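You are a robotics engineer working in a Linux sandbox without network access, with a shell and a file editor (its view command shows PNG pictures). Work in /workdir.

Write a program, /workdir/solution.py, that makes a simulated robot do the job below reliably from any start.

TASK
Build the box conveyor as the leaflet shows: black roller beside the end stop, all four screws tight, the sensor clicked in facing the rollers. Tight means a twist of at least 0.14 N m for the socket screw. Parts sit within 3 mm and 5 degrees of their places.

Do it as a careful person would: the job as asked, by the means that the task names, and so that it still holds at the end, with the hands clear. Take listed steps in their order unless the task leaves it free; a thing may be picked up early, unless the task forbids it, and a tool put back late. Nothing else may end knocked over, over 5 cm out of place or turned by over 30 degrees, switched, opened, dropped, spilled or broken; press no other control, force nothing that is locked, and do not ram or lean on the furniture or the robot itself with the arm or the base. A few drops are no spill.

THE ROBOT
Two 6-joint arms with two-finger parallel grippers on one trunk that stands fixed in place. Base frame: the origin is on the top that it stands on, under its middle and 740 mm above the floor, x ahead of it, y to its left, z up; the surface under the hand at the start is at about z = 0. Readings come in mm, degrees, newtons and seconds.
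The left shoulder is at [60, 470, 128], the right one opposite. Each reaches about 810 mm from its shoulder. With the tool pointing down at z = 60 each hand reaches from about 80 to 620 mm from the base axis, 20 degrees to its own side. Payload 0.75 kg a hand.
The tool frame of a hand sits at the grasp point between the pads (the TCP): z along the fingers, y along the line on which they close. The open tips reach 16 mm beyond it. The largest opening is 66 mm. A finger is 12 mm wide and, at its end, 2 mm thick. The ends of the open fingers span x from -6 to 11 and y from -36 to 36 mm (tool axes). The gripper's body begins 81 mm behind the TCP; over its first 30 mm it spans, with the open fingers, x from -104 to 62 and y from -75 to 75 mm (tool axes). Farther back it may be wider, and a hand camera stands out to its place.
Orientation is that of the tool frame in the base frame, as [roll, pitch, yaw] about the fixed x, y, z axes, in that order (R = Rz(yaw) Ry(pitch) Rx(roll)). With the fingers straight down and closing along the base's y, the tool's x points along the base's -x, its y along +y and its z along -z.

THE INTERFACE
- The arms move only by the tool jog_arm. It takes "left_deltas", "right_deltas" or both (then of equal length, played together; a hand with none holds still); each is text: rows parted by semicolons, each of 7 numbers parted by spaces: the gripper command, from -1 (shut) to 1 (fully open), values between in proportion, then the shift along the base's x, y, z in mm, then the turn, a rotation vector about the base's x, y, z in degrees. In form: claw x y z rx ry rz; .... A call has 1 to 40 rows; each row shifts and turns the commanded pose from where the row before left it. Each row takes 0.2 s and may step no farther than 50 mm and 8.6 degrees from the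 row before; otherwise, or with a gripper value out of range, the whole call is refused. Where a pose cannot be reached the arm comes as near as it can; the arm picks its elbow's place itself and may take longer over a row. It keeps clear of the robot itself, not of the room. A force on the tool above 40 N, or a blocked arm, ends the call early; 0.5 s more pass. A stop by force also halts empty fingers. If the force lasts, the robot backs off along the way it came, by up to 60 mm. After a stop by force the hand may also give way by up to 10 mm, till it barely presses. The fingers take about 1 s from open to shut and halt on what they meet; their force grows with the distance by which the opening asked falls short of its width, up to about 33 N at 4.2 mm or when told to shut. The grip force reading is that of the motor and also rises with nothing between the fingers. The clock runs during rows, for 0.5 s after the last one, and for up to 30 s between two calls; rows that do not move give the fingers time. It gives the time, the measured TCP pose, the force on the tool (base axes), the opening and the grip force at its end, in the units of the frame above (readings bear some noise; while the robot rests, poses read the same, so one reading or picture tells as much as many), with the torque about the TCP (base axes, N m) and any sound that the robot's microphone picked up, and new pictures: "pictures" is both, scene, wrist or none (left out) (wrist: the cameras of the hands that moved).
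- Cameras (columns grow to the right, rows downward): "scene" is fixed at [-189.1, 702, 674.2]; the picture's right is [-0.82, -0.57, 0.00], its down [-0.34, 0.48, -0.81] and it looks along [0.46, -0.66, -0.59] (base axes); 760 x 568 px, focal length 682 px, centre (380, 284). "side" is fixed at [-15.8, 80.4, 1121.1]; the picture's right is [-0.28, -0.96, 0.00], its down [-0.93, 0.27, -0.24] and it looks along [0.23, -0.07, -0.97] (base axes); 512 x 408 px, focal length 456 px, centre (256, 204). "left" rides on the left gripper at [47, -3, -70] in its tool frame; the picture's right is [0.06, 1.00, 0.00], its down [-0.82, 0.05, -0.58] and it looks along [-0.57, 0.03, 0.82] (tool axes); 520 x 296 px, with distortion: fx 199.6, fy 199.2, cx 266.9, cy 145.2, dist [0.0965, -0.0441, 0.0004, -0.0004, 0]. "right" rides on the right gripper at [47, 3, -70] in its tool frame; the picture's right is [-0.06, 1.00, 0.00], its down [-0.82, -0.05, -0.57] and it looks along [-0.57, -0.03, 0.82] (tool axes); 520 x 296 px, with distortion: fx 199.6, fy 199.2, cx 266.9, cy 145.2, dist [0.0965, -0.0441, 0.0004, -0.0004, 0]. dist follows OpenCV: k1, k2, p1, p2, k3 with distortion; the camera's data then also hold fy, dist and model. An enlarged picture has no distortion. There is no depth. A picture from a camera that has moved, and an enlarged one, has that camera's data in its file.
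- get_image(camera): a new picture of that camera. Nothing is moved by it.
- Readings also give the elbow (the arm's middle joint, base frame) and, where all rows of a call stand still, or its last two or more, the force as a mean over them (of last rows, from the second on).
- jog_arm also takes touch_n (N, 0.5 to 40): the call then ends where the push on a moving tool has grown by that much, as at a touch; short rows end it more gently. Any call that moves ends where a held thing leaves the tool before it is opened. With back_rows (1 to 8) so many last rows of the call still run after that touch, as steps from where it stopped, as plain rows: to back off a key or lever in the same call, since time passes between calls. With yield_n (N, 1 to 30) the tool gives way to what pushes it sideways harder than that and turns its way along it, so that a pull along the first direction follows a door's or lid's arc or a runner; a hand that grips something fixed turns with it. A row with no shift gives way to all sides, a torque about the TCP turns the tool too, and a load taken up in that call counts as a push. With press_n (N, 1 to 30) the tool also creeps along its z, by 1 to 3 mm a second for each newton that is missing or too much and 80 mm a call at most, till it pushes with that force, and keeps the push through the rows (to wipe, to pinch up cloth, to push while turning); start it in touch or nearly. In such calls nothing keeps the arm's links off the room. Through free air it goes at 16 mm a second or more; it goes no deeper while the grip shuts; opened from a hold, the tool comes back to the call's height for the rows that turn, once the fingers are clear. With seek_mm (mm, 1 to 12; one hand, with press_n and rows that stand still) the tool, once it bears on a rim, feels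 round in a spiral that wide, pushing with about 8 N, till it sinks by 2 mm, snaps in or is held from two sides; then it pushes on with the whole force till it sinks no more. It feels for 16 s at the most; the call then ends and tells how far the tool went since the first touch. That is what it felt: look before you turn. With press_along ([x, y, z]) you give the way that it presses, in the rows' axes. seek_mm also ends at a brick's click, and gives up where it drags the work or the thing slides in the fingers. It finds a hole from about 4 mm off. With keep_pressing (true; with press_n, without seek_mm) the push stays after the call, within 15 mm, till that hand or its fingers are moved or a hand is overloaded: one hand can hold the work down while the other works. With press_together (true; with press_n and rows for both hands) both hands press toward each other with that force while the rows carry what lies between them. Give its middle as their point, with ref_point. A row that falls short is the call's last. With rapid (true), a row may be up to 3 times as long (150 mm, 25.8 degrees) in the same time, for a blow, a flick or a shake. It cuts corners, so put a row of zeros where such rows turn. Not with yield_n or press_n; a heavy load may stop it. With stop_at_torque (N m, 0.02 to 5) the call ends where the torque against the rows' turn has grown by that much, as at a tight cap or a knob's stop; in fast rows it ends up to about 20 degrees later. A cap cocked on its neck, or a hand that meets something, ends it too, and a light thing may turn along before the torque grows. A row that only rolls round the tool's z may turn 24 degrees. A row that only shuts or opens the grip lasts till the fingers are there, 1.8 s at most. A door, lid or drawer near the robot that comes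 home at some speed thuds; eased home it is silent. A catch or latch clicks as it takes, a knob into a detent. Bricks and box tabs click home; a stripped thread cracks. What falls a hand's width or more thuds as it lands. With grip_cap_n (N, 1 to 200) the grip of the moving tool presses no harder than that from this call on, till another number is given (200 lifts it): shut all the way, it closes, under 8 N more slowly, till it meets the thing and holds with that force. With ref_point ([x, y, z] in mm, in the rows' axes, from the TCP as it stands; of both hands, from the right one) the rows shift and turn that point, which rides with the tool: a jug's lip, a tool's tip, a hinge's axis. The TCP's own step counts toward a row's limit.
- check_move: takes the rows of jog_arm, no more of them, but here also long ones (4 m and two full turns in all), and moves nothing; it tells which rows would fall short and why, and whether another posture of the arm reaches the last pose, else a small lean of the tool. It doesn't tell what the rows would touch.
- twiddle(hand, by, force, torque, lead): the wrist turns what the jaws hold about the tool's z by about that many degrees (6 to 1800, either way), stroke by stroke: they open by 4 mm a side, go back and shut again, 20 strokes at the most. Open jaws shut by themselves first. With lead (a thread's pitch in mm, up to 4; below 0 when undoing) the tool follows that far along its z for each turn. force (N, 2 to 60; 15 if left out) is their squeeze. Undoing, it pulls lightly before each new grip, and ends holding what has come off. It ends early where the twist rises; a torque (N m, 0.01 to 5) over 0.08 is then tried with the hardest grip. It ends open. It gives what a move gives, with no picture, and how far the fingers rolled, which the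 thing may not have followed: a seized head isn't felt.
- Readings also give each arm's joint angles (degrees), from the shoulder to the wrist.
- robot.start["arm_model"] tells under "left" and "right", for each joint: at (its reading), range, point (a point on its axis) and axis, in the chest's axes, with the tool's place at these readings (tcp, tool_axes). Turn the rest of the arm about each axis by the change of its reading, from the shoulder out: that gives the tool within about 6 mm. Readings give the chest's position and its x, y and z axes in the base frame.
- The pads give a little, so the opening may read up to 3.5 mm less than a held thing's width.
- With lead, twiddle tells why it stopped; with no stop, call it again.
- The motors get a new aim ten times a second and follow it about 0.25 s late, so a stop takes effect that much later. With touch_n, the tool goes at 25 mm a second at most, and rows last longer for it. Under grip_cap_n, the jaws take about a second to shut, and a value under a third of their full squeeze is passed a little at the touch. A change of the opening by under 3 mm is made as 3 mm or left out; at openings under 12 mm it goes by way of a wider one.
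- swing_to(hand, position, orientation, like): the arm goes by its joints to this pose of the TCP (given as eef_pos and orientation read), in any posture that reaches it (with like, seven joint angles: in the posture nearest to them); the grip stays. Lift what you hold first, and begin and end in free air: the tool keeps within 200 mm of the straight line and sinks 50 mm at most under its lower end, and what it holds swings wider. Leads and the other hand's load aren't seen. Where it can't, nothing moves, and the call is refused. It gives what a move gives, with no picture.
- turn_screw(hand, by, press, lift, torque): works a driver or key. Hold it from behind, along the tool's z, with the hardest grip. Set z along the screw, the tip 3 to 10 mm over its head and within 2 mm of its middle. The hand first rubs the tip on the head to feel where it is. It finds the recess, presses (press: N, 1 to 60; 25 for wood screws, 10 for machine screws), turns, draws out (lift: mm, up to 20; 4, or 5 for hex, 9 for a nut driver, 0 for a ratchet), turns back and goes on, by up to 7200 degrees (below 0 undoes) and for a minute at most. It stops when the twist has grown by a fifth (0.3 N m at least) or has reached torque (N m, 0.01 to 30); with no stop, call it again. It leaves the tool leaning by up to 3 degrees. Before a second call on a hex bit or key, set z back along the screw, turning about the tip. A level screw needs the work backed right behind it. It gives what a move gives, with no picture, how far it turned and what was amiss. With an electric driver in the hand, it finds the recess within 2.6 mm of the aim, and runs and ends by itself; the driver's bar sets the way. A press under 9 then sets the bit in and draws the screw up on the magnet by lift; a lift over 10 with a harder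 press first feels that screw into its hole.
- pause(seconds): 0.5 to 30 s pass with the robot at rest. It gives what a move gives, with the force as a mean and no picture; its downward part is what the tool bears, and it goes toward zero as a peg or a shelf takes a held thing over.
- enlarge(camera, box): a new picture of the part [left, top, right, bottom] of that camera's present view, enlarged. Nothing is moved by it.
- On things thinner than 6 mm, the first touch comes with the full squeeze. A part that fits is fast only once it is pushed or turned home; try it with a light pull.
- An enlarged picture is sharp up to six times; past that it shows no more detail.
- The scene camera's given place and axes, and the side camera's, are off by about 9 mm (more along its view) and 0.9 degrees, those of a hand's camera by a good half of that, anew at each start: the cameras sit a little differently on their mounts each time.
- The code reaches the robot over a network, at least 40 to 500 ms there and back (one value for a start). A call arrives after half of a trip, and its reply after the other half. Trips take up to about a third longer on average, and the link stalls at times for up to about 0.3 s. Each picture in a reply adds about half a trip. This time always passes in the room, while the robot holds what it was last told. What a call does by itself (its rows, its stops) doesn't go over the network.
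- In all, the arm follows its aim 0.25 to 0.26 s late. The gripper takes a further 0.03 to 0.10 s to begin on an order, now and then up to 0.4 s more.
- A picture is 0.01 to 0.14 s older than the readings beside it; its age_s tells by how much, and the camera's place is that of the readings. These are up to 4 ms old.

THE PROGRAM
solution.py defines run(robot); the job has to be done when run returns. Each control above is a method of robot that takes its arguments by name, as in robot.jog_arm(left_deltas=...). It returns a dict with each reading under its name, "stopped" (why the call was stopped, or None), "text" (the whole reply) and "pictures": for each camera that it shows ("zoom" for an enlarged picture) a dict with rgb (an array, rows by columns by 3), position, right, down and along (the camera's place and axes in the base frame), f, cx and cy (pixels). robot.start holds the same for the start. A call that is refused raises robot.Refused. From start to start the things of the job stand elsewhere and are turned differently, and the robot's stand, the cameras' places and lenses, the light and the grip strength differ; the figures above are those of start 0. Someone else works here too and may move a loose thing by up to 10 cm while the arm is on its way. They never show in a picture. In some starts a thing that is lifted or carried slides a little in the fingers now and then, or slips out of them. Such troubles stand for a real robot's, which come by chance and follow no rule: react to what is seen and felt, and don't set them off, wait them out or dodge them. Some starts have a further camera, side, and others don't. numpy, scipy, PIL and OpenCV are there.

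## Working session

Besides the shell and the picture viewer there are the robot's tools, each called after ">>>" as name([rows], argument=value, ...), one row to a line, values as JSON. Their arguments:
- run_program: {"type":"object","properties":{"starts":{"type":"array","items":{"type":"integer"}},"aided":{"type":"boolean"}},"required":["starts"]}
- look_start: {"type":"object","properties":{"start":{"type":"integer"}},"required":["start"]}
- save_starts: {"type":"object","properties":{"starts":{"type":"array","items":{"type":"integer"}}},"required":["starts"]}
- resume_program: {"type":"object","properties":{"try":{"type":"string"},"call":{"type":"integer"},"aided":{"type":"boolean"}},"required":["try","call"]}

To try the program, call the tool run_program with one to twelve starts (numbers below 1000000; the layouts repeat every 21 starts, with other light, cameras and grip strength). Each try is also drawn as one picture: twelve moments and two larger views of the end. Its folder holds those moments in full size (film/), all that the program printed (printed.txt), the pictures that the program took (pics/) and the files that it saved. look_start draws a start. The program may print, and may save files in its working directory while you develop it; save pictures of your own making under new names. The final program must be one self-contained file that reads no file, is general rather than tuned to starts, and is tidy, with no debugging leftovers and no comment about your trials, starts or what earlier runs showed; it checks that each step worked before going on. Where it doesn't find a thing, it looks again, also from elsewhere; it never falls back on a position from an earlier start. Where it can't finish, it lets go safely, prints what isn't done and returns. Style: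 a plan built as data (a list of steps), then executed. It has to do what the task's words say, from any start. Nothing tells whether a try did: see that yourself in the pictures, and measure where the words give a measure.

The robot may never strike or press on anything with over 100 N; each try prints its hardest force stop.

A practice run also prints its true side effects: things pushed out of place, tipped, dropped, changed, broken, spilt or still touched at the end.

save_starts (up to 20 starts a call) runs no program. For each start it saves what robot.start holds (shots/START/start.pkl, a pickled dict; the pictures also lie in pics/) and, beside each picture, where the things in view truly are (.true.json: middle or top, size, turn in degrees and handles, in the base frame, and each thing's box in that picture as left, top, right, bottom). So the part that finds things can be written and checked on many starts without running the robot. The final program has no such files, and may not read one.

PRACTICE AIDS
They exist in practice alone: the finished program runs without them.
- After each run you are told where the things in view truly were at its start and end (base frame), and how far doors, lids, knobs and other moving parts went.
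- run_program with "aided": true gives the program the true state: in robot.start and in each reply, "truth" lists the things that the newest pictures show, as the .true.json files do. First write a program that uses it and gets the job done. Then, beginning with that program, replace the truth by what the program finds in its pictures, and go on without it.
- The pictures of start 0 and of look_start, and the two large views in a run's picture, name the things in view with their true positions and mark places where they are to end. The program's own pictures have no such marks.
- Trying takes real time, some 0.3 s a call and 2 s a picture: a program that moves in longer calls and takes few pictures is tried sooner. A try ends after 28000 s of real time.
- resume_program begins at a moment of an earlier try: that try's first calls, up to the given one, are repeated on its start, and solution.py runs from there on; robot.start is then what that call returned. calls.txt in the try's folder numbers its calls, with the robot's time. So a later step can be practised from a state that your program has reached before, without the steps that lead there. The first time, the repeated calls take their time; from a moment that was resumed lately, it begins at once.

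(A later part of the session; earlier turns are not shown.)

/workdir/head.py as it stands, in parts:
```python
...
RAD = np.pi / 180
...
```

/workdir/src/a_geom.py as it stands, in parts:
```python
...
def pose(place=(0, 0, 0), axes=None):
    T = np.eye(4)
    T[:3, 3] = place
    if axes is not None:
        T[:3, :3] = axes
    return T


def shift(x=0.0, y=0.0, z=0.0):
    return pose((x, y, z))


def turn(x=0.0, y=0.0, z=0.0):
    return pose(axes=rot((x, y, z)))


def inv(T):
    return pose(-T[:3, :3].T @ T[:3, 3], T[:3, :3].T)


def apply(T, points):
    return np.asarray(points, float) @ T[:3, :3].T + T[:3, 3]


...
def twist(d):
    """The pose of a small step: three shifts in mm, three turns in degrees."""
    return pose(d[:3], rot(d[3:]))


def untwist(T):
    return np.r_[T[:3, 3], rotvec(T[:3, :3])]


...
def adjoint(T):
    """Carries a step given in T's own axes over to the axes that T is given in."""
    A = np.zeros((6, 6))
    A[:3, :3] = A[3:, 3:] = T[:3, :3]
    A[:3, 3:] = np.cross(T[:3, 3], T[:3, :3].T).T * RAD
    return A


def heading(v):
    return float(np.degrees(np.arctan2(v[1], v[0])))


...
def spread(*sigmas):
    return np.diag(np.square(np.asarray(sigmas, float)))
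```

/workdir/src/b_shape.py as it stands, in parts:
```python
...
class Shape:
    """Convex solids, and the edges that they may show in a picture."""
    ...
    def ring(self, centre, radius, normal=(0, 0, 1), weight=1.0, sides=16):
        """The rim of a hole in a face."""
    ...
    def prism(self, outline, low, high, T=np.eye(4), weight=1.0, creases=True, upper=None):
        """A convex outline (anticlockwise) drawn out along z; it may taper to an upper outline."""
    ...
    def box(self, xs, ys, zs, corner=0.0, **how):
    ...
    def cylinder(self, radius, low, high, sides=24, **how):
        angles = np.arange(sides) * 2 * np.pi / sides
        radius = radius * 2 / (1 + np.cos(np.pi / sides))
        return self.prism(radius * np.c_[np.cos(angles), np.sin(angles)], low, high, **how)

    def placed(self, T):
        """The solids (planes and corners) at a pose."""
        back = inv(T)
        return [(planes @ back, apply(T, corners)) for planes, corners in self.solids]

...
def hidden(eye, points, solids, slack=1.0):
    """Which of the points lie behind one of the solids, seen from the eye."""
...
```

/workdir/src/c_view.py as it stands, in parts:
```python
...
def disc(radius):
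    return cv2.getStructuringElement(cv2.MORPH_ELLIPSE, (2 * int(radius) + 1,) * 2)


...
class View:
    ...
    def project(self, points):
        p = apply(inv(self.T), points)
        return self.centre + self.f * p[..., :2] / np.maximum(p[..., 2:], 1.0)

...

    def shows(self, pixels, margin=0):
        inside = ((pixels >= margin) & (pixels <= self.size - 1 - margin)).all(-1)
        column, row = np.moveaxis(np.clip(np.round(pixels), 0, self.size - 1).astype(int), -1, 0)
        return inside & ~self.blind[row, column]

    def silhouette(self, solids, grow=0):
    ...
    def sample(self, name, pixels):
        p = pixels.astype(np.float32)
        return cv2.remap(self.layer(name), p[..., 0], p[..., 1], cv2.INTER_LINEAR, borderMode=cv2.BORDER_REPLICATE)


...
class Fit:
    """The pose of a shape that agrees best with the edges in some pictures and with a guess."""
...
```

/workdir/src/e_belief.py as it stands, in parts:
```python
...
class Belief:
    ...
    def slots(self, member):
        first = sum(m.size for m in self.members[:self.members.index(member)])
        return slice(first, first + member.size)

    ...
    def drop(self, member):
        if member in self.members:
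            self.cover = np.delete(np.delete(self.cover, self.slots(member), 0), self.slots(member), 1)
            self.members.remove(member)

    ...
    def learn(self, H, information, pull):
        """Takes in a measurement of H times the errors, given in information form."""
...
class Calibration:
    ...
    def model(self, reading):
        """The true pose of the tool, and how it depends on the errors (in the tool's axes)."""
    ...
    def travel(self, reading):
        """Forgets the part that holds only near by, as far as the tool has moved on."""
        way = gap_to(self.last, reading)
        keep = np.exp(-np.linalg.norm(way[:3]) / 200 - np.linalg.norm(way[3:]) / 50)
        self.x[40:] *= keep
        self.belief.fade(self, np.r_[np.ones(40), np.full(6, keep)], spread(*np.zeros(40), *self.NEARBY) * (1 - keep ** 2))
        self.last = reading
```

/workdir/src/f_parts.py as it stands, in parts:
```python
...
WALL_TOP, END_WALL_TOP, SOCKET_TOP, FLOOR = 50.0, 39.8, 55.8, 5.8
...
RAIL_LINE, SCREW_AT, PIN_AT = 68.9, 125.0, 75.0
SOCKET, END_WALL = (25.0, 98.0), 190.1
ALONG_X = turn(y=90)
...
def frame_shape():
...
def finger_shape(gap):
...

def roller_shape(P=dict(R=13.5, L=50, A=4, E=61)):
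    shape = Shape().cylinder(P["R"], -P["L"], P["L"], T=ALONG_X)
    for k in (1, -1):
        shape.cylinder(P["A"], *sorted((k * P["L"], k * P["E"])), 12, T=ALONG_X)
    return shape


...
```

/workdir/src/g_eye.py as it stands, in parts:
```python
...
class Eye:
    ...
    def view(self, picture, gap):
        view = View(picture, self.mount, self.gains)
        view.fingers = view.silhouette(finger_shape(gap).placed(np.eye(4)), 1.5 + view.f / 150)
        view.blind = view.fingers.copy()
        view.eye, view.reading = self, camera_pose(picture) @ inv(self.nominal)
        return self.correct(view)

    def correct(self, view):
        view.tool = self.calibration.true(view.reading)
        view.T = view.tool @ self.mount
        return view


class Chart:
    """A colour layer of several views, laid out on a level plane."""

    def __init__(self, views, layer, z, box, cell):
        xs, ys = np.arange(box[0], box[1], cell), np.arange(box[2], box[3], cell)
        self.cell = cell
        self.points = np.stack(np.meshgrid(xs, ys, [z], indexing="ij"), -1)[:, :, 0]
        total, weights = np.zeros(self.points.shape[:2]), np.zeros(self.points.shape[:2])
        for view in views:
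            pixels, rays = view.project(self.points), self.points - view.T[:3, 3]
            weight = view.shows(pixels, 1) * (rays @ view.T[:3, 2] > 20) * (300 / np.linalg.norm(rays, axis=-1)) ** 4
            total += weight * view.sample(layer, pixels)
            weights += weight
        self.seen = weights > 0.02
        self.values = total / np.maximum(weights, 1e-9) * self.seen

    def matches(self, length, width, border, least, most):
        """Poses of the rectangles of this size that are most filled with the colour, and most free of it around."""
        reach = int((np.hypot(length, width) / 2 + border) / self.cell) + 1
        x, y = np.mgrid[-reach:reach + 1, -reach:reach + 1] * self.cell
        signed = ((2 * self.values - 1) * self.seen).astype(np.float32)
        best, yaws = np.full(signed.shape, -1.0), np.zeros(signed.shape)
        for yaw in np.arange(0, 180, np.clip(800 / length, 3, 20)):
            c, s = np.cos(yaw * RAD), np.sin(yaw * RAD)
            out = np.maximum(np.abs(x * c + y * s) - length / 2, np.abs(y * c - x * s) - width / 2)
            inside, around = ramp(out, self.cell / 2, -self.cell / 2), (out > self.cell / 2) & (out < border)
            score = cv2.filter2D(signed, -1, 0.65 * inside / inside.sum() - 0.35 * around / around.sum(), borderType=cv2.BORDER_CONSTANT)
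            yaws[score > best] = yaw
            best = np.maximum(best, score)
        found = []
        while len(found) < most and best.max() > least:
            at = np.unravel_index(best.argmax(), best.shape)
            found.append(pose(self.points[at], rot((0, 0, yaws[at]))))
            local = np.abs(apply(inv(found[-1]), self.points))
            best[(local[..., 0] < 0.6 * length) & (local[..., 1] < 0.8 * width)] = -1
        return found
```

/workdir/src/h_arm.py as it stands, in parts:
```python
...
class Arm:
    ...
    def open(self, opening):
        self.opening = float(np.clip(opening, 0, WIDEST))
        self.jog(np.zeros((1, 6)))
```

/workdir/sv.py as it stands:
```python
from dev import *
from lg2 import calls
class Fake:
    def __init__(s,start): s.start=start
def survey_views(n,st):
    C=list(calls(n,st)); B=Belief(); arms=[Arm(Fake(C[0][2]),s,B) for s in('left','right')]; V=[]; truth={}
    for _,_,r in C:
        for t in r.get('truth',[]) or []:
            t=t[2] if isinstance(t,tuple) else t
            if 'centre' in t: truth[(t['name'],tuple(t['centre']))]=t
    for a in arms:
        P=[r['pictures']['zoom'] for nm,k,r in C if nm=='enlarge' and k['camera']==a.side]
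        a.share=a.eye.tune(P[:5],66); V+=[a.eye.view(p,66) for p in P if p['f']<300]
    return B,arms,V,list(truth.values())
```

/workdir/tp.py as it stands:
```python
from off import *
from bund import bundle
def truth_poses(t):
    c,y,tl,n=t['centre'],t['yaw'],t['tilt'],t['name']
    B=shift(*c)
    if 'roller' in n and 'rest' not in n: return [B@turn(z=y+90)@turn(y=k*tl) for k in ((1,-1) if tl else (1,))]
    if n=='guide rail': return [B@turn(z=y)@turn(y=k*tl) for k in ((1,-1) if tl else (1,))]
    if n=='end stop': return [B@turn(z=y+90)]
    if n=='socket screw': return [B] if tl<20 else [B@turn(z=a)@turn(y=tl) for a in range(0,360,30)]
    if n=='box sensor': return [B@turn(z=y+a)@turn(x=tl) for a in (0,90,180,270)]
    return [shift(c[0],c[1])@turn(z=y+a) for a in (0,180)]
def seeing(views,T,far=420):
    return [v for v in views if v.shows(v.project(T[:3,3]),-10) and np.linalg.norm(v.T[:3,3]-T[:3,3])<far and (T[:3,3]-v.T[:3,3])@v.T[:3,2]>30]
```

```bash
cd /workdir && python3 - <<'E'
p='src/f_parts.py'; s=open(p).read()
a=s.index("def roller_shape")
s=s[:a]+'''def roller_shape(radius):
    shape = Shape().cylinder(radius, -51.8, 51.8, T=ALONG_X)
    return shape.cylinder(3.8, 51.8, 61, 12, T=ALONG_X).cylinder(3.8, -61, -51.8, 12, T=ALONG_X)


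def bar_shape(length, width, height, holes):
    shape = Shape().box((-length / 2, length / 2), (-width / 2, width / 2), (-height / 2, height / 2), 2.5)
    for (x, radius), k, face in product(holes, (1, -1), (Z, -Z)):
        shape.ring(k * x * X + face * height / 2, radius, face)
    return shape


def rest_shape(length):
    shape, ends = Shape(), (-length / 2, length / 2)
    return shape.box(ends, (-68, 68), (0, 6)).box(ends, (54, 64.4), (6, 27), weight=0.5).box(ends, (-54, -64.4), (6, 27), weight=0.5)


class Kind:
    """A kind of thing: its shape, its colour, the poses in which it may lie and how far these may be off."""

    def __init__(self, name, shape, layer, rests, sway, count=1, bulk=None, symmetry=180):
        self.name, self.shape, self.layer, self.rests, self.count = name, shape, layer, rests, count
        self.bulk, self.cover, self.symmetry = bulk or shape, spread(*sway), symmetry
        corners = np.vstack([c for _, c in self.bulk.solids])
        low, high = corners.min(0), corners.max(0)
        self.length, along = (high - low).max(), np.eye(3)[(high - low).argmax()]
        self.radius = np.sort(high - low)[1] / 2
        self.spine = (low + high) / 2 + np.outer(np.linspace(-1, 1, 3 + int(self.length / 20)), along) * (self.length / 2 - 0.6 * self.radius)
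        self.holds, self.turns = [], [np.eye(4)]


FLAT = (6, 6, 1.5, 0.4, 0.4, 3)
FRAME = Kind("frame", frame_shape(), "plain", [], (40, 40, 0.2, 0.05, 0.05, 10), bulk=Shape()
             .box((-178, 200), (54, 82), (0, WALL_TOP)).box((-178, 200), (-54, -82), (0, WALL_TOP))
             .box((180, 200), (-54, 54), (0, END_WALL_TOP)).box((-178, 200), (-54, 54), (0, FLOOR))
             .box((-18, 18), (-16, 16), (WALL_TOP - 14, SOCKET_TOP), T=shift(*SOCKET)))
LEAFLET = Kind("leaflet", Shape().box((-206, 206), (0, 2), (0, 300), T=turn(x=-28)), "plain", [], (25, 15, 2, 0.5, 0.5, 4),
               bulk=Shape().prism([(0, 0), (170, 0), (170, 270), (143, 270)], -208, 208, T=pose(axes=np.c_[Y, Z, X])))
HOLDER = Kind("screw holder", Shape().box((-98, 98), (-34, 34), (0, 6)).box((-98, 53), (-18, 18), (6, 16), weight=0.5)
              .box((53, 98), (-18, 18), (6, 42), weight=0.5).cylinder(3, 42, 60, 8, T=shift(77.5), weight=0)
              .cylinder(14.3, 60, 126, 12, T=shift(77.5), creases=False, weight=0.5), "wood", [np.eye(4)], FLAT, symmetry=360)
LONG_REST, SHORT_REST = (Kind("roller rest", rest_shape(length), "wood", [np.eye(4)], FLAT) for length in (188, 140))
RAIL_REST = Kind("rail rest", Shape().box((-92, 92), (-8.5, 8.5), (0, 4)).box((92, 108), (-46, 46), (0, 12))
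                 .box((-108, -92), (-46, 46), (0, 12)), "wood", [np.eye(4)], FLAT)
STEEL_ROLLER = Kind("steel roller", roller_shape(13.5), "grey", [shift(z=19)], (6, 6, 6, 0.01, 4, 5), 6)
BLACK_ROLLER = Kind("black roller", roller_shape(13.8), "black", [shift(z=19)], (6, 6, 6, 0.01, 4, 5))
RAIL = Kind("rail", bar_shape(340, 26, 14, ((PIN_AT, 3.2), (SCREW_AT, 4.5))), "blue", [shift(z=14)], (8, 6, 6, 6, 2, 3), 2)
END_STOP = Kind("end stop", bar_shape(100, 20, 32, ((30, 4.2),)), "yellow", [shift(z=16), shift(z=10) @ turn(x=90)], (6, 6, 3, 3, 3, 6))
SENSOR = Kind("sensor", Shape().box((-12, 12), (-8, 10), (-20, 20)), "orange", [shift(z=12) @ turn(x=82), shift(z=20)],
              (5, 3, 3, 4, 8, 4), symmetry=360)
SCREW = Kind("screw", Shape().cylinder(6.5, 6, 14, 16, creases=False).cylinder(3.85, -13.2, 6, 12, creases=False), "black",
             [shift(z=5.5) @ turn(x=81), shift(z=18)], (4, 3, 3, 8, 12, 0.01), 4, symmetry=360)
LOOSE = (RAIL, STEEL_ROLLER, BLACK_ROLLER, END_STOP, SENSOR, HOLDER, LONG_REST, SHORT_REST, RAIL_REST, SCREW)
'''
open(p,'w').write(s)
p='src/g_eye.py'; s=open(p).read()
a=s.index("class Chart")
s=s[:a]+'''class Chart:
    """A colour layer of several views, laid out on a level plane; what the solids hide counts as not seen."""

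    def __init__(self, views, layer, z, cell, solids=(), box=(20, 680, -720, 720)):
        xs, ys = np.arange(box[0], box[1], cell), np.arange(box[2], box[3], cell)
        self.cell = cell
        self.points = np.stack(np.meshgrid(xs, ys, [z], indexing="ij"), -1)[:, :, 0].astype(float)
        above = [(None, np.maximum(corners, (-np.inf, -np.inf, z))) for _, corners in solids if corners[:, 2].max() > z]
        total, weights = np.zeros(self.points.shape[:2]), np.zeros(self.points.shape[:2])
        for view in views:
            pixels, rays = view.project(self.points), self.points - view.T[:3, 3]
            weight = view.shows(pixels, 1, view.silhouette(above, 2)) * (rays @ view.T[:3, 2] > 20) * (9e4 / (rays ** 2).sum(-1)) ** 2
            total += weight * view.sample(layer, pixels)
            weights += weight
        self.seen = weights > 0.03
        self.values = total / np.maximum(weights, 1e-9) * self.seen

    def footprint(self, solids, reach):
        mask = np.zeros((2 * reach + 1,) * 2, np.uint8)
        for _, corners in solids:
            cv2.fillConvexPoly(mask, cv2.convexHull(np.round((corners[:, 1::-1] * 0.92 / self.cell + reach) * 8).astype(np.int32)), 1, shift=3)
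        return mask

    def matches(self, kind, rest, least, most):
        """Poses at which the footprint of a kind is most filled with the colour, and most free of it around."""
        border, reach = disc(max(8, kind.length / 20) / self.cell), int((0.7 * kind.length + 12) / self.cell)
        signed = ((2 * self.values - 1) * self.seen).astype(np.float32)
        best, yaws = np.full(signed.shape, -1.0), np.zeros(signed.shape)
        for yaw in np.arange(0, kind.symmetry, np.clip(900 / kind.length, 3, 22.5)):
            inside = self.footprint(kind.bulk.placed(turn(z=yaw) @ rest), reach)
            around = cv2.dilate(inside, border) - inside
            score = cv2.filter2D(signed, -1, 0.65 * inside / inside.sum() - 0.35 * around / around.sum(), borderType=cv2.BORDER_CONSTANT)
            yaws[score > best] = yaw
            best = np.maximum(best, score)
        found = []
        while len(found) < most and best.max() > least:
            at = np.unravel_index(best.argmax(), best.shape)
            found.append((best[at], shift(*self.points[at][:2]) @ turn(z=yaws[at]) @ rest))
            for point in apply(found[-1][1], kind.spine):
                best[np.linalg.norm(self.points[..., :2] - point[:2], axis=-1) < max(1.3 * kind.radius, 16)] = -1
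        return found
'''
open(p,'w').write(s)
p='src/c_view.py'; s=open(p).read()
s=s.replace("def shows(self, pixels, margin=0):","def shows(self, pixels, margin=0, covered=False):").replace("return inside & ~self.blind[row, column]","return inside & ~(self.blind | covered)[row, column]")
open(p,'w').write(s)
p='src/g_eye.py'; s=open(p).read()
s=s.replace('''        view.fingers = view.silhouette(finger_shape(gap).placed(np.eye(4)), 1.5 + view.f / 150)
        view.blind = view.fingers.copy()
''','''        view.blind = view.silhouette(finger_shape(gap).placed(np.eye(4)), 1.5 + view.f / 150)
''')
open(p,'w').write(s)
E
cat > src/i_world.py <<'E'
# ---------------------------------------------------------------- the things on the table


def sighted(view, points, blockers):
    """Which of the points a view shows."""
    ahead = (points - view.T[:3, 3]) @ view.T[:3, 2] > 20
    return ahead & view.shows(view.project(points), 1) & ~hidden(view.T[:3, 3], points, blockers)


def refine(kind, views, guess, cover, blockers, start=None):
    """Fits a kind of thing, first roughly by its colour and then by all its edges."""
    distance = np.linalg.norm(guess[:3, 3] - views[0].T[:3, 3])
    blur = (np.sqrt(np.trace(cover[:3, :3])) + np.sqrt(np.trace(cover[3:, 3:])) * RAD * kind.length / 3) * views[0].f / distance
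    blur = min(blur, kind.radius * views[0].f / distance)
    if start is None and blur > 2:
        start = Fit(kind.shape, views, guess, cover, blockers, kind.layer, [w for w in (20, 12, 7, 4, 2.5) if w < 1.5 * blur]).T
    fit = Fit(kind.shape, views, guess, cover, blockers, "plain", (2.5, 1.5, 1.0), start)
    fit.fill = 1.0
    if kind.count and kind.layer in ("grey", "black", "blue", "yellow", "orange"):
        points = apply(fit.T, kind.spine)
        values = np.hstack([v.sample(kind.layer, v.project(points)[None])[0][sighted(v, points, blockers)] for v in views])
        fit.fill = values.mean() if len(values) else 0.0
    fit.good = fit.share > 0.6 and fit.support > 12 and fit.fill > 0.4
    fit.score = fit.support - 0.55 * fit.count
    return fit


class Thing:
    size = 6

    def __init__(self, kind, T):
        self.kind, self.T, self.seated = kind, T, False

    def adjust(self, step):
        self.T = self.T @ twist(step)


class World:
    """Where the frame and the things are; every sighting also improves the calibration of the arm."""

    def __init__(self, belief, arms):
        self.belief, self.things, self.frame = belief, [], None
        posts = Shape().cylinder(56, 0, 45, 12).cylinder(42, 0, 110, 12).cylinder(24, 0, 1000, 12)
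        for arm in arms:
            base = shift(*arm.links.shoulder[:2])
            posts.cylinder(112, 0, 16, 12, T=base).cylinder(80, 0, 62, 12, T=base).cylinder(58, 0, 170, 12, T=base)
        self.room = posts.solids

    def solids(self, but=()):
        return self.room + [s for thing in self.things if thing not in but for s in thing.kind.bulk.placed(thing.T)]

    def add(self, kind, T):
        self.things.append(Thing(kind, T))
        self.belief.add(self.things[-1], kind.cover)
        return self.things[-1]

    def remove(self, thing):
        self.belief.drop(thing)
        self.things.remove(thing)

    def observe(self, views, thing, start=None):
        """Fits a thing in views that were taken at one pose; a good fit is taken in."""
        view, calibration = views[0], views[0].eye.calibration
        calibration.travel(view.reading)
        for each in views:
            each.eye.correct(each)
        H = np.zeros((6, len(self.belief.cover)))
        H[:, self.belief.slots(thing)] = np.eye(6)
        H[:, self.belief.slots(calibration)] = -adjoint(inv(thing.T) @ view.tool) @ calibration.model(view.reading)[1]
        cover = 2 * H @ self.belief.cover @ H.T
        fit = refine(thing.kind, views, thing.T, cover, self.solids([thing]), start)
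        if fit.good:
            self.belief.learn(H, fit.information, (fit.information + np.linalg.inv(cover)) @ untwist(inv(thing.T) @ fit.T))
            for each in views:
                each.eye.correct(each)
        return fit

    def find_frame(self, views):
        """Finds the frame in the first views of a hand that is not yet calibrated."""
        outline = Kind("outline", Shape().box((-178, 200), (-82, 82), (0, 1)), "grey", [], np.ones(6))
        T = Chart(views, "grey", WALL_TOP, 4, box=(60, 560, -450, 450)).matches(outline, np.eye(4), -1, 1)[0][1]
        sway, chance = np.array([18, 10, 10, 2.5, 2.5, 2]), np.random.default_rng(0)
        starts = [T @ turn(z=180 * k) @ twist(chance.normal(size=6) * sway * (k > 1)) for k in range(24)]
        fits = [Fit(FRAME.shape, views, start, spread(*1.5 * sway), widths=(12, 7, 4, 2.5)) for start in starts]
        T = max(fits, key=lambda f: f.support - 0.6 * f.count).T
        fit = Fit(FRAME.shape, views[:1], T, spread(9, 9, 9, 2, 2, 2), widths=(7, 4, 2.5, 1.5))
        if fit.share < 0.65 or fit.support < 80:
            return False
        self.frame = self.frame or self.add(FRAME, shift(*T[:2, 3]) @ turn(z=heading(T[:3, 0])))
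        return self.observe(views[:1], self.frame, fit.T).good

    def find_leaflet(self, views):
        """The leaflet is the largest pale patch behind the frame."""
        chart = Chart(views, "grey", 0, 4, self.solids(), (self.frame.T[0, 3] + 100, self.frame.T[0, 3] + 360, -350, 350))
        count, labels, stats, _ = cv2.connectedComponentsWithStats(cv2.erode((chart.values > 0.5).astype(np.uint8), disc(1)))
        if count > 1:
            patch = chart.points[labels == 1 + stats[1:, cv2.CC_STAT_AREA].argmax()]
            foot = patch[patch[:, 0] < patch[:, 0].min() + 60]
            T = shift(foot[:, 0].min() + 5, (foot[:, 1].min() + foot[:, 1].max()) / 2) @ turn(z=-90)
            self.add(LEAFLET, Fit(LEAFLET.shape, views, T, LEAFLET.cover, self.solids(), widths=(12, 7, 4, 2)).T)

    def search(self, views, kind):
        """Adds the things of a kind that the views show and that are not known yet."""
        missing = kind.count - sum(thing.kind is kind for thing in self.things)
        leads = []
        for rest in kind.rests if missing > 0 else ():
            top = max(corners[:, 2].max() for _, corners in kind.bulk.placed(rest)[:1])
            chart = Chart(views, kind.layer, 0.8 * top + 1, 2 if kind.length < 60 else 4, self.solids())
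            leads += chart.matches(kind, rest, 0.2, missing + 3)
        fits = []
        for match, T in leads:
            near = sorted(views, key=lambda v: np.linalg.norm(v.T[:3, 3] - T[:3, 3]))
            near = [v for v in near if sighted(v, apply(T @ shift(z=0), kind.spine), self.room).mean() > 0.3][:5]
            if near:
                fit = refine(kind, near, T, kind.cover, self.solids())
                fit.match = match
                fits += [fit]
        for fit in sorted(fits, key=lambda f: -f.share * f.fill * f.match):
            taken = any(t.kind is kind and np.linalg.norm(apply(t.T, kind.spine)[:, None] - apply(fit.T, kind.spine), axis=2).min() < 1.5 * kind.radius for t in self.things)
            self.log.append((kind.name, fit, fit.good and missing > 0 and not taken))
            if fit.good and missing > 0 and not taken:
                self.add(kind, fit.T)
                missing -= 1
E
cat > su.py <<'E'
from sv import *
from tp import truth_poses
def setup(st,n=11):
    B,arms,V,truth=survey_views(n,st); W=World(B,arms); W.log=[]
    for a in arms:
        vs=[v for v in V if v.eye is a.eye]
        assert W.find_frame([vs[2],vs[0],vs[4]])
        for k in (4,3,0,1,5,7,8,9,6): W.observe([vs[k]],W.frame)
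    for v in V: v.eye.correct(v)
    return W,arms,V,truth
NAME={'brake roller':'black roller','guide rail':'rail','socket screw':'screw','box sensor':'sensor'}
def detect(st):
    W,arms,V,truth=setup(st); W.find_leaflet(V)
    for kind in LOOSE: W.search(V,kind)
    return W,arms,V,truth
if __name__=='__main__':
  import sys
  for st in map(int,sys.argv[1:]):
    t0=time.time(); W,arms,V,truth=detect(st); print('--',st,'%.1fs'%(time.time()-t0),'leaflet',untwist(inv(W.frame.T)@W.things[1].T)[[0,1,5]]); last=None
    for name,f,ok in W.log:
        T=[t for t in truth if NAME.get(t['name'],t['name'])==name]; d=min([np.linalg.norm(f.T[:2,3]-t['centre'][:2]) for t in T]+[999])
        if ok or f.share>.6 or d<10:
            print('' if name==last else '\n  '+name[:10],'%s%.0f(%.2f %.2f %.2f)'%('+' if ok else '-',d,f.match,f.share,f.fill),end=''); last=name
    print()
E
sed -i 's/^from off import \*/from dev import */; /^from bund/d' tp.py; python3 su.py 0 3 4 13
```

```text
-- 0 15.0s leaflet [ 33.99 253.05   3.66]

  rail +6(0.86 0.87 1.00) +4(0.85 0.88 1.00) -155(0.25 0.62 0.64)
  steel roll +3(0.69 0.84 1.00) +7(0.72 0.77 1.00) +8(0.70 0.80 0.99) +6(0.66 0.82 0.98) +4(0.67 0.80 0.97) +5(0.69 0.78 0.97)
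  black roll +7(0.58 0.82 0.56)
  end stop +5(0.72 0.87 0.93) -9(0.53 0.55 0.99) -462(0.29 0.81 0.00) -266(0.27 0.64 0.00)
  sensor +4(0.70 0.78 0.88) -7(0.53 0.55 0.83) -6(0.51 0.56 0.83) -82(0.24 0.74 0.00) -141(0.24 0.73 0.00) -248(0.20 0.63 0.00)
  screw hold +999(0.80 0.72 1.00) -999(0.49 0.61 1.00)
  roller res +21(0.47 0.62 1.00) +277(0.24 0.68 1.00)
  rail rest +5(0.33 0.83 1.00)
  screw +392(0.64 0.69 0.87) -422(0.48 0.64 0.36)
-- 3 14.4s leaflet [ 13.52 263.39   0.36]

  rail +6(0.83 0.85 0.99) +7(0.75 0.82 1.00) -7(0.32 0.82 1.00)
  steel roll +4(0.77 0.80 1.00) +3(0.75 0.80 0.98) +2(0.68 0.80 1.00) +4(0.75 0.73 1.00) +5(0.54 0.81 0.97) +6(0.67 0.77 0.76)
  end stop +8(0.60 0.85 1.00) -8(0.66 0.70 0.99) -8(0.26 0.84 1.00) -652(0.26 0.74 0.00) -150(0.26 0.68 0.00)
  sensor +7(0.45 0.83 0.75) -96(0.26 0.61 0.00) -156(0.24 0.61 0.00)
  screw hold +7(0.65 0.67 1.00)
  roller res +4(0.38 0.84 1.00) +302(0.53 0.82 1.00)
  rail rest +7(0.47 0.86 1.00)
  screw -351(0.56 0.64 0.76) +436(0.55 0.69 0.62)
-- 4 16.0s leaflet [ 29.41 269.78   1.27]

  rail +4(0.79 0.87 1.00) +3(0.75 0.82 1.00) -213(0.29 0.69 0.00)
  steel roll +3(0.78 0.80 1.00) +3(0.78 0.78 1.00) +3(0.75 0.80 1.00) +3(0.68 0.79 0.98) +3(0.68 0.77 0.93) +10(0.67 0.65 0.64)
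  black roll +3(0.49 0.73 0.67)
  end stop +3(0.61 0.87 0.97) -7(0.62 0.68 0.97) -399(0.26 0.71 0.00) -637(0.26 0.69 0.00)
  sensor +3(0.75 0.84 0.95) -4(0.53 0.57 0.91) -105(0.22 0.69 0.00) -65(0.22 0.75 0.00) -229(0.21 0.88 0.00)
  screw hold +999(0.78 0.83 1.00)
  roller res +249(0.35 0.62 1.00) +226(0.35 0.74 1.00)
  rail rest +3(0.33 0.86 1.00)
  screw -353(0.49 0.63 0.24)
-- 13 15.9s leaflet [-15.9  263.53   0.  ]

  rail +8(0.86 0.84 1.00) +9(0.80 0.78 1.00) -158(0.25 0.61 0.60) -200(0.26 0.62 0.00)
  steel roll +11(0.79 0.76 0.98) +9(0.73 0.79 0.94) +11(0.68 0.79 1.00) +10(0.73 0.79 0.90) +13(0.66 0.79 0.94) +11(0.70 0.75 0.93)
  end stop +7(0.64 0.87 0.98) -7(0.70 0.61 0.97) -7(0.21 0.87 0.98) -115(0.22 0.78 0.00) -391(0.28 0.74 0.00)
  sensor +8(0.65 0.81 0.84) -14(0.48 0.61 0.80) -24(0.37 0.65 0.83) -186(0.27 0.74 0.00) -152(0.26 0.68 0.00) -234(0.23 0.71 0.00)
  screw hold +999(0.71 0.81 1.00)
  roller res +32(0.46 0.62 1.00) -171(0.22 0.73 1.00)
  rail rest +999(0.31 0.84 1.00)
  screw +5(0.52 0.85 0.83)
```

```bash
cd /workdir && ls -la . src && cat head.py mk.sh && cat src/a_geom.py src/b_shape.py
```

```text
.:
total 924
drwxr-xr-x 10 agent agent   4096 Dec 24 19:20 .
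drwxr-xr-x 22 root  root    4096 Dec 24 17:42 ..
drwxr-xr-x  2 agent agent   4096 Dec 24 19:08 __pycache__
-rw-r--r--  1 agent agent   1727 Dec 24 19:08 body.py
-rw-r--r--  1 agent agent 170939 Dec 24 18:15 bund.pkl
-rw-r--r--  1 agent agent   2006 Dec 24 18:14 bund.py
-rw-r--r--  1 agent agent 105960 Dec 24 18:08 cal2.pkl
-rw-r--r--  1 agent agent 105960 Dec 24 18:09 cal23.pkl
-rw-r--r--  1 agent agent 105960 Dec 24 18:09 cal44.pkl
-rw-r--r--  1 agent agent 282832 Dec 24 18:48 cal8.pkl
-rw-r--r--  1 agent agent   1471 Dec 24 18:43 dev.py
-rw-r--r--  1 agent agent   1627 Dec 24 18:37 fing.py
-rw-r--r--  1 agent agent    763 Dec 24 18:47 fp.pkl
-rw-r--r--  1 agent agent   3304 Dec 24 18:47 fr1.py
-rw-r--r--  1 agent agent    300 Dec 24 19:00 head.py
-rw-r--r--  1 agent agent    321 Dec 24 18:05 lg.py
-rw-r--r--  1 agent agent    436 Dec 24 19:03 lg2.py
-rwxr-xr-x  1 agent agent    162 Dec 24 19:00 mk.sh
-rw-r--r--  1 agent agent    822 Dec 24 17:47 mont.py
-rw-r--r--  1 agent agent   2622 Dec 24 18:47 off.py
drwxr-xr-x  3 agent agent   4096 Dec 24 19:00 old
drwxr-xr-x  2 agent agent   4096 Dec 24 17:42 pics
-rw-r--r--  1 agent agent    572 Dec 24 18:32 plot.py
-rw-r--r--  1 agent agent   1125 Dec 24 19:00 rec.py
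drwxr-xr-x 32 agent agent   4096 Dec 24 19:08 runs
drwxr-xr-x 22 agent agent   4096 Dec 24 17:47 shots
-rw-r--r--  1 agent agent  41791 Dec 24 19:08 solution.py
drwxr-xr-x  2 agent agent   4096 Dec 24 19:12 src
drwxr-xr-x  3 agent agent   4096 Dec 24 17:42 start0
-rw-r--r--  1 agent agent   1186 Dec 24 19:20 su.py
-rw-r--r--  1 agent agent    642 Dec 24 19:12 sv.py
-rw-r--r--  1 agent agent   2977 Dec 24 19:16 t.py
-rw-r--r--  1 agent agent    774 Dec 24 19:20 tp.py
-rw-r--r--  1 agent agent    624 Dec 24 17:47 tr.py
drwxr-xr-x  2 agent agent   4096 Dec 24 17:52 v
-rw-r--r--  1 agent agent   2394 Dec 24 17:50 xlib.py

src:
total 72
drwxr-xr-x  2 agent agent 4096 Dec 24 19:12 .
drwxr-xr-x 10 agent agent 4096 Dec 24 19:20 ..
-rw-r--r--  1 agent agent 1794 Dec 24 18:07 a_geom.py
-rw-r--r--  1 agent agent 5851 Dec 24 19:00 b_shape.py
-rw-r--r--  1 agent agent 9149 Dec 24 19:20 c_view.py
-rw-r--r--  1 agent agent 3939 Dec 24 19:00 d_links.py
-rw-r--r--  1 agent agent 3873 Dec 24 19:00 e_belief.py
-rw-r--r--  1 agent agent 7486 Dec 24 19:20 f_parts.py
-rw-r--r--  1 agent agent 4345 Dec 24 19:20 g_eye.py
-rw-r--r--  1 agent agent 4375 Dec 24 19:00 h_arm.py
-rw-r--r--  1 agent agent 6639 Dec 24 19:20 i_world.py
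"""Builds the box conveyor: finds the parts with the hand cameras, then works through PLAN and checks every step."""
from itertools import product

import cv2
import numpy as np
from scipy.linalg import block_diag
from scipy.spatial.transform import Rotation

RAD = np.pi / 180
X, Y, Z = np.eye(3)


#!/bin/bash
cd /workdir; (cat head.py; for f in src/*.py; do cat $f; echo; echo; done; cat rec.py ${1:-body.py}) > solution.py; python3 -m py_compile solution.py
# ---------------------------------------------------------------- poses


def rot(vector):
    """Rotation matrix of a rotation vector in degrees."""
    return cv2.Rodrigues(np.radians(np.asarray(vector, float)))[0]


def rotvec(matrix):
    return Rotation.from_matrix(matrix).as_rotvec(degrees=True)


def pose(place=(0, 0, 0), axes=None):
    T = np.eye(4)
    T[:3, 3] = place
    if axes is not None:
        T[:3, :3] = axes
    return T


def shift(x=0.0, y=0.0, z=0.0):
    return pose((x, y, z))


def turn(x=0.0, y=0.0, z=0.0):
    return pose(axes=rot((x, y, z)))


def inv(T):
    return pose(-T[:3, :3].T @ T[:3, 3], T[:3, :3].T)


def apply(T, points):
    return np.asarray(points, float) @ T[:3, :3].T + T[:3, 3]


def unit(v):
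    return np.asarray(v, float) / (np.linalg.norm(v, axis=-1, keepdims=True) + 1e-12)


def twist(d):
    """The pose of a small step: three shifts in mm, three turns in degrees."""
    return pose(d[:3], rot(d[3:]))


def untwist(T):
    return np.r_[T[:3, 3], rotvec(T[:3, :3])]


def gap_to(T, goal):
    """Shift and turn, in base axes, that take pose T to the goal."""
    return np.r_[goal[:3, 3] - T[:3, 3], rotvec(goal[:3, :3] @ T[:3, :3].T)]


def moved(T, d):
    return pose(T[:3, 3] + d[:3], rot(d[3:]) @ T[:3, :3])


def raised(T, dz):
    return shift(z=dz) @ T


def adjoint(T):
    """Carries a step given in T's own axes over to the axes that T is given in."""
    A = np.zeros((6, 6))
    A[:3, :3] = A[3:, 3:] = T[:3, :3]
    A[:3, 3:] = np.cross(T[:3, 3], T[:3, :3].T).T * RAD
    return A


def heading(v):
    return float(np.degrees(np.arctan2(v[1], v[0])))


def wrap(angle, period=360.0):
    return (angle + period / 2) % period - period / 2


def spread(*sigmas):
    return np.diag(np.square(np.asarray(sigmas, float)))
# ---------------------------------------------------------------- shapes


def rectangle(xs, ys):
    (x0, x1), (y0, y1) = sorted(xs), sorted(ys)
    return [(x0, y0), (x1, y0), (x1, y1), (x0, y1)]


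class Shape:
    """Convex solids, and the edges that they may show in a picture."""

    def __init__(self):
        self.solids = []
        self.rows = []

    def edge(self, a, b, normal_1, normal_2, crease=True, weight=1.0):
        self.rows.append(np.r_[a, b, normal_1, normal_2, float(crease), weight])

    def ring(self, centre, radius, normal=(0, 0, 1), weight=1.0, sides=16):
        """The rim of a hole in a face."""
        n = unit(normal)
        a = unit(np.cross(n, (0.6, 0.8, 0.0) if abs(n[2]) > 0.5 else (0, 0, 1)))
        angles = np.arange(sides + 1) * 2 * np.pi / sides
        rim = centre + radius * 1.013 * (np.outer(np.cos(angles), a) + np.outer(np.sin(angles), np.cross(n, a)))
        for p, q in zip(rim, rim[1:]):
            self.edge(p, q, n, n, weight=weight)
        return self

    def prism(self, outline, low, high, T=np.eye(4), weight=1.0, creases=True, upper=None):
        """A convex outline (anticlockwise) drawn out along z; it may taper to an upper outline."""
        foot, top = (apply(T, np.c_[o, np.full(len(o), z)]) for o, z in ((outline, low), (outline if upper is None else upper, high)))
        normals, up = unit(np.cross(np.roll(foot, -1, 0) - foot, top - foot)), T[:3, 2]
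        planes = np.vstack([np.c_[normals, -(normals * foot).sum(1)], np.r_[up, -up @ top[0]], np.r_[-up, up @ foot[0]]])
        self.solids.append((planes, np.vstack([foot, top])))
        for i in range(len(foot) if weight else 0):
            j = (i + 1) % len(foot)
            self.edge(foot[i], top[i], normals[i - 1], normals[i], creases and normals[i - 1] @ normals[i] < 0.5, weight)
            self.edge(top[i], top[j], up, normals[i], creases, weight)
            self.edge(foot[i], foot[j], -up, normals[i], creases, weight)
        return self

    def box(self, xs, ys, zs, corner=0.0, **how):
        (x0, x1), (y0, y1), c = sorted(xs), sorted(ys), corner
        outline = rectangle(xs, ys)
        if c:
            centres = [(x0 + c, y0 + c), (x1 - c, y0 + c), (x1 - c, y1 - c), (x0 + c, y1 - c)]
            outline = [(x + c * np.cos(a), y + c * np.sin(a)) for k, (x, y) in enumerate(centres)
                       for a in np.radians(180 + 90 * k + np.array([0, 30, 60, 90]))]
        return self.prism(outline, *zs, **how)

    def cylinder(self, radius, low, high, sides=24, **how):
        angles = np.arange(sides) * 2 * np.pi / sides
        radius = radius * 2 / (1 + np.cos(np.pi / sides))
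        return self.prism(radius * np.c_[np.cos(angles), np.sin(angles)], low, high, **how)

    def placed(self, T):
        """The solids (planes and corners) at a pose."""
        back = inv(T)
        return [(planes @ back, apply(T, corners)) for planes, corners in self.solids]

    def outline(self, view, T, spacing):
        """Points on the edges that face the camera: places, directions, weights, outward normals."""
        rows = np.array(self.rows)
        eye = apply(inv(T), view.T[:3, 3])
        sight = unit(eye - (rows[:, 0:3] + rows[:, 3:6]) / 2)
        first, second = (sight * rows[:, 6:9]).sum(1) > 0, (sight * rows[:, 9:12]).sum(1) > 0
        keep = (first != second) | (first & second & (rows[:, 12] > 0))
        rows, rim = rows[keep], (first != second)[keep]
        a, b = rows[:, 0:3], rows[:, 3:6]
        length = np.linalg.norm(b - a, axis=1)
        along = unit(b - a)
        nearest = a + along * np.clip(((eye - a) * along).sum(1), 0, length)[:, None]
        pixels = length * view.f / np.maximum(np.linalg.norm(nearest - eye, axis=1), 30)
        counts = np.clip(np.ceil(pixels / spacing), 1, 200).astype(int)
        index = np.repeat(np.arange(len(rows)), counts)
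        part = (np.arange(len(index)) - np.repeat(np.cumsum(counts) - counts, counts) + 0.5) / counts[index]
        points = a[index] + (b - a)[index] * part[:, None]
        steps = ((b - a) / counts[:, None])[index]
        outward = (rows[:, 6:9] + rows[:, 9:12]) * rim[:, None]
        return points, steps, rows[index, 13], outward[index]


def hidden(eye, points, solids, slack=1.0):
    """Which of the points lie behind one of the solids, seen from the eye."""
    rays = points - eye
    length = np.linalg.norm(rays, axis=1)
    result = np.zeros(len(points), bool)
    for planes, corners in solids:
        middle = corners.mean(0)
        radius = np.linalg.norm(corners - middle, axis=1).max()
        towards = middle - eye
        reach = rays @ towards / length
        near = np.flatnonzero(~result & (towards @ towards - reach ** 2 < radius ** 2) & (reach - radius < length))
        if not len(near):
            continue
        start = planes[:, :3] @ eye + planes[:, 3] + 0.12
        rate = rays[near] @ planes[:, :3].T
        cross = -start / np.where(np.abs(rate) < 1e-9, 1e-9, rate)
        enter = np.where(rate < 0, cross, 0.0).max(1)
        leave = np.where(rate >= 0, cross, 1.0).min(1)
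        result[near] = (enter < leave) & (enter < 1 - slack / length[near])
    return result


def clearances(centres, radii, solids, far=20.0):
    """For each set of balls, how far it stays from each of the solids (at most far)."""
    result = np.full((len(centres), len(solids)), far)
    radii = np.broadcast_to(radii, centres.shape[:2])
    low, high = (centres - radii[..., None] - far).min(1), (centres + radii[..., None] + far).max(1)
    for k, (planes, corners) in enumerate(solids):
        near = ((high > corners.min(0)) & (low < corners.max(0))).all(1)
        if near.any():
            distance = (centres[near] @ planes[:, :3].T + planes[:, 3]).max(2) - radii[near]
            result[near, k] = np.minimum(distance.min(1), far)
    return result
```

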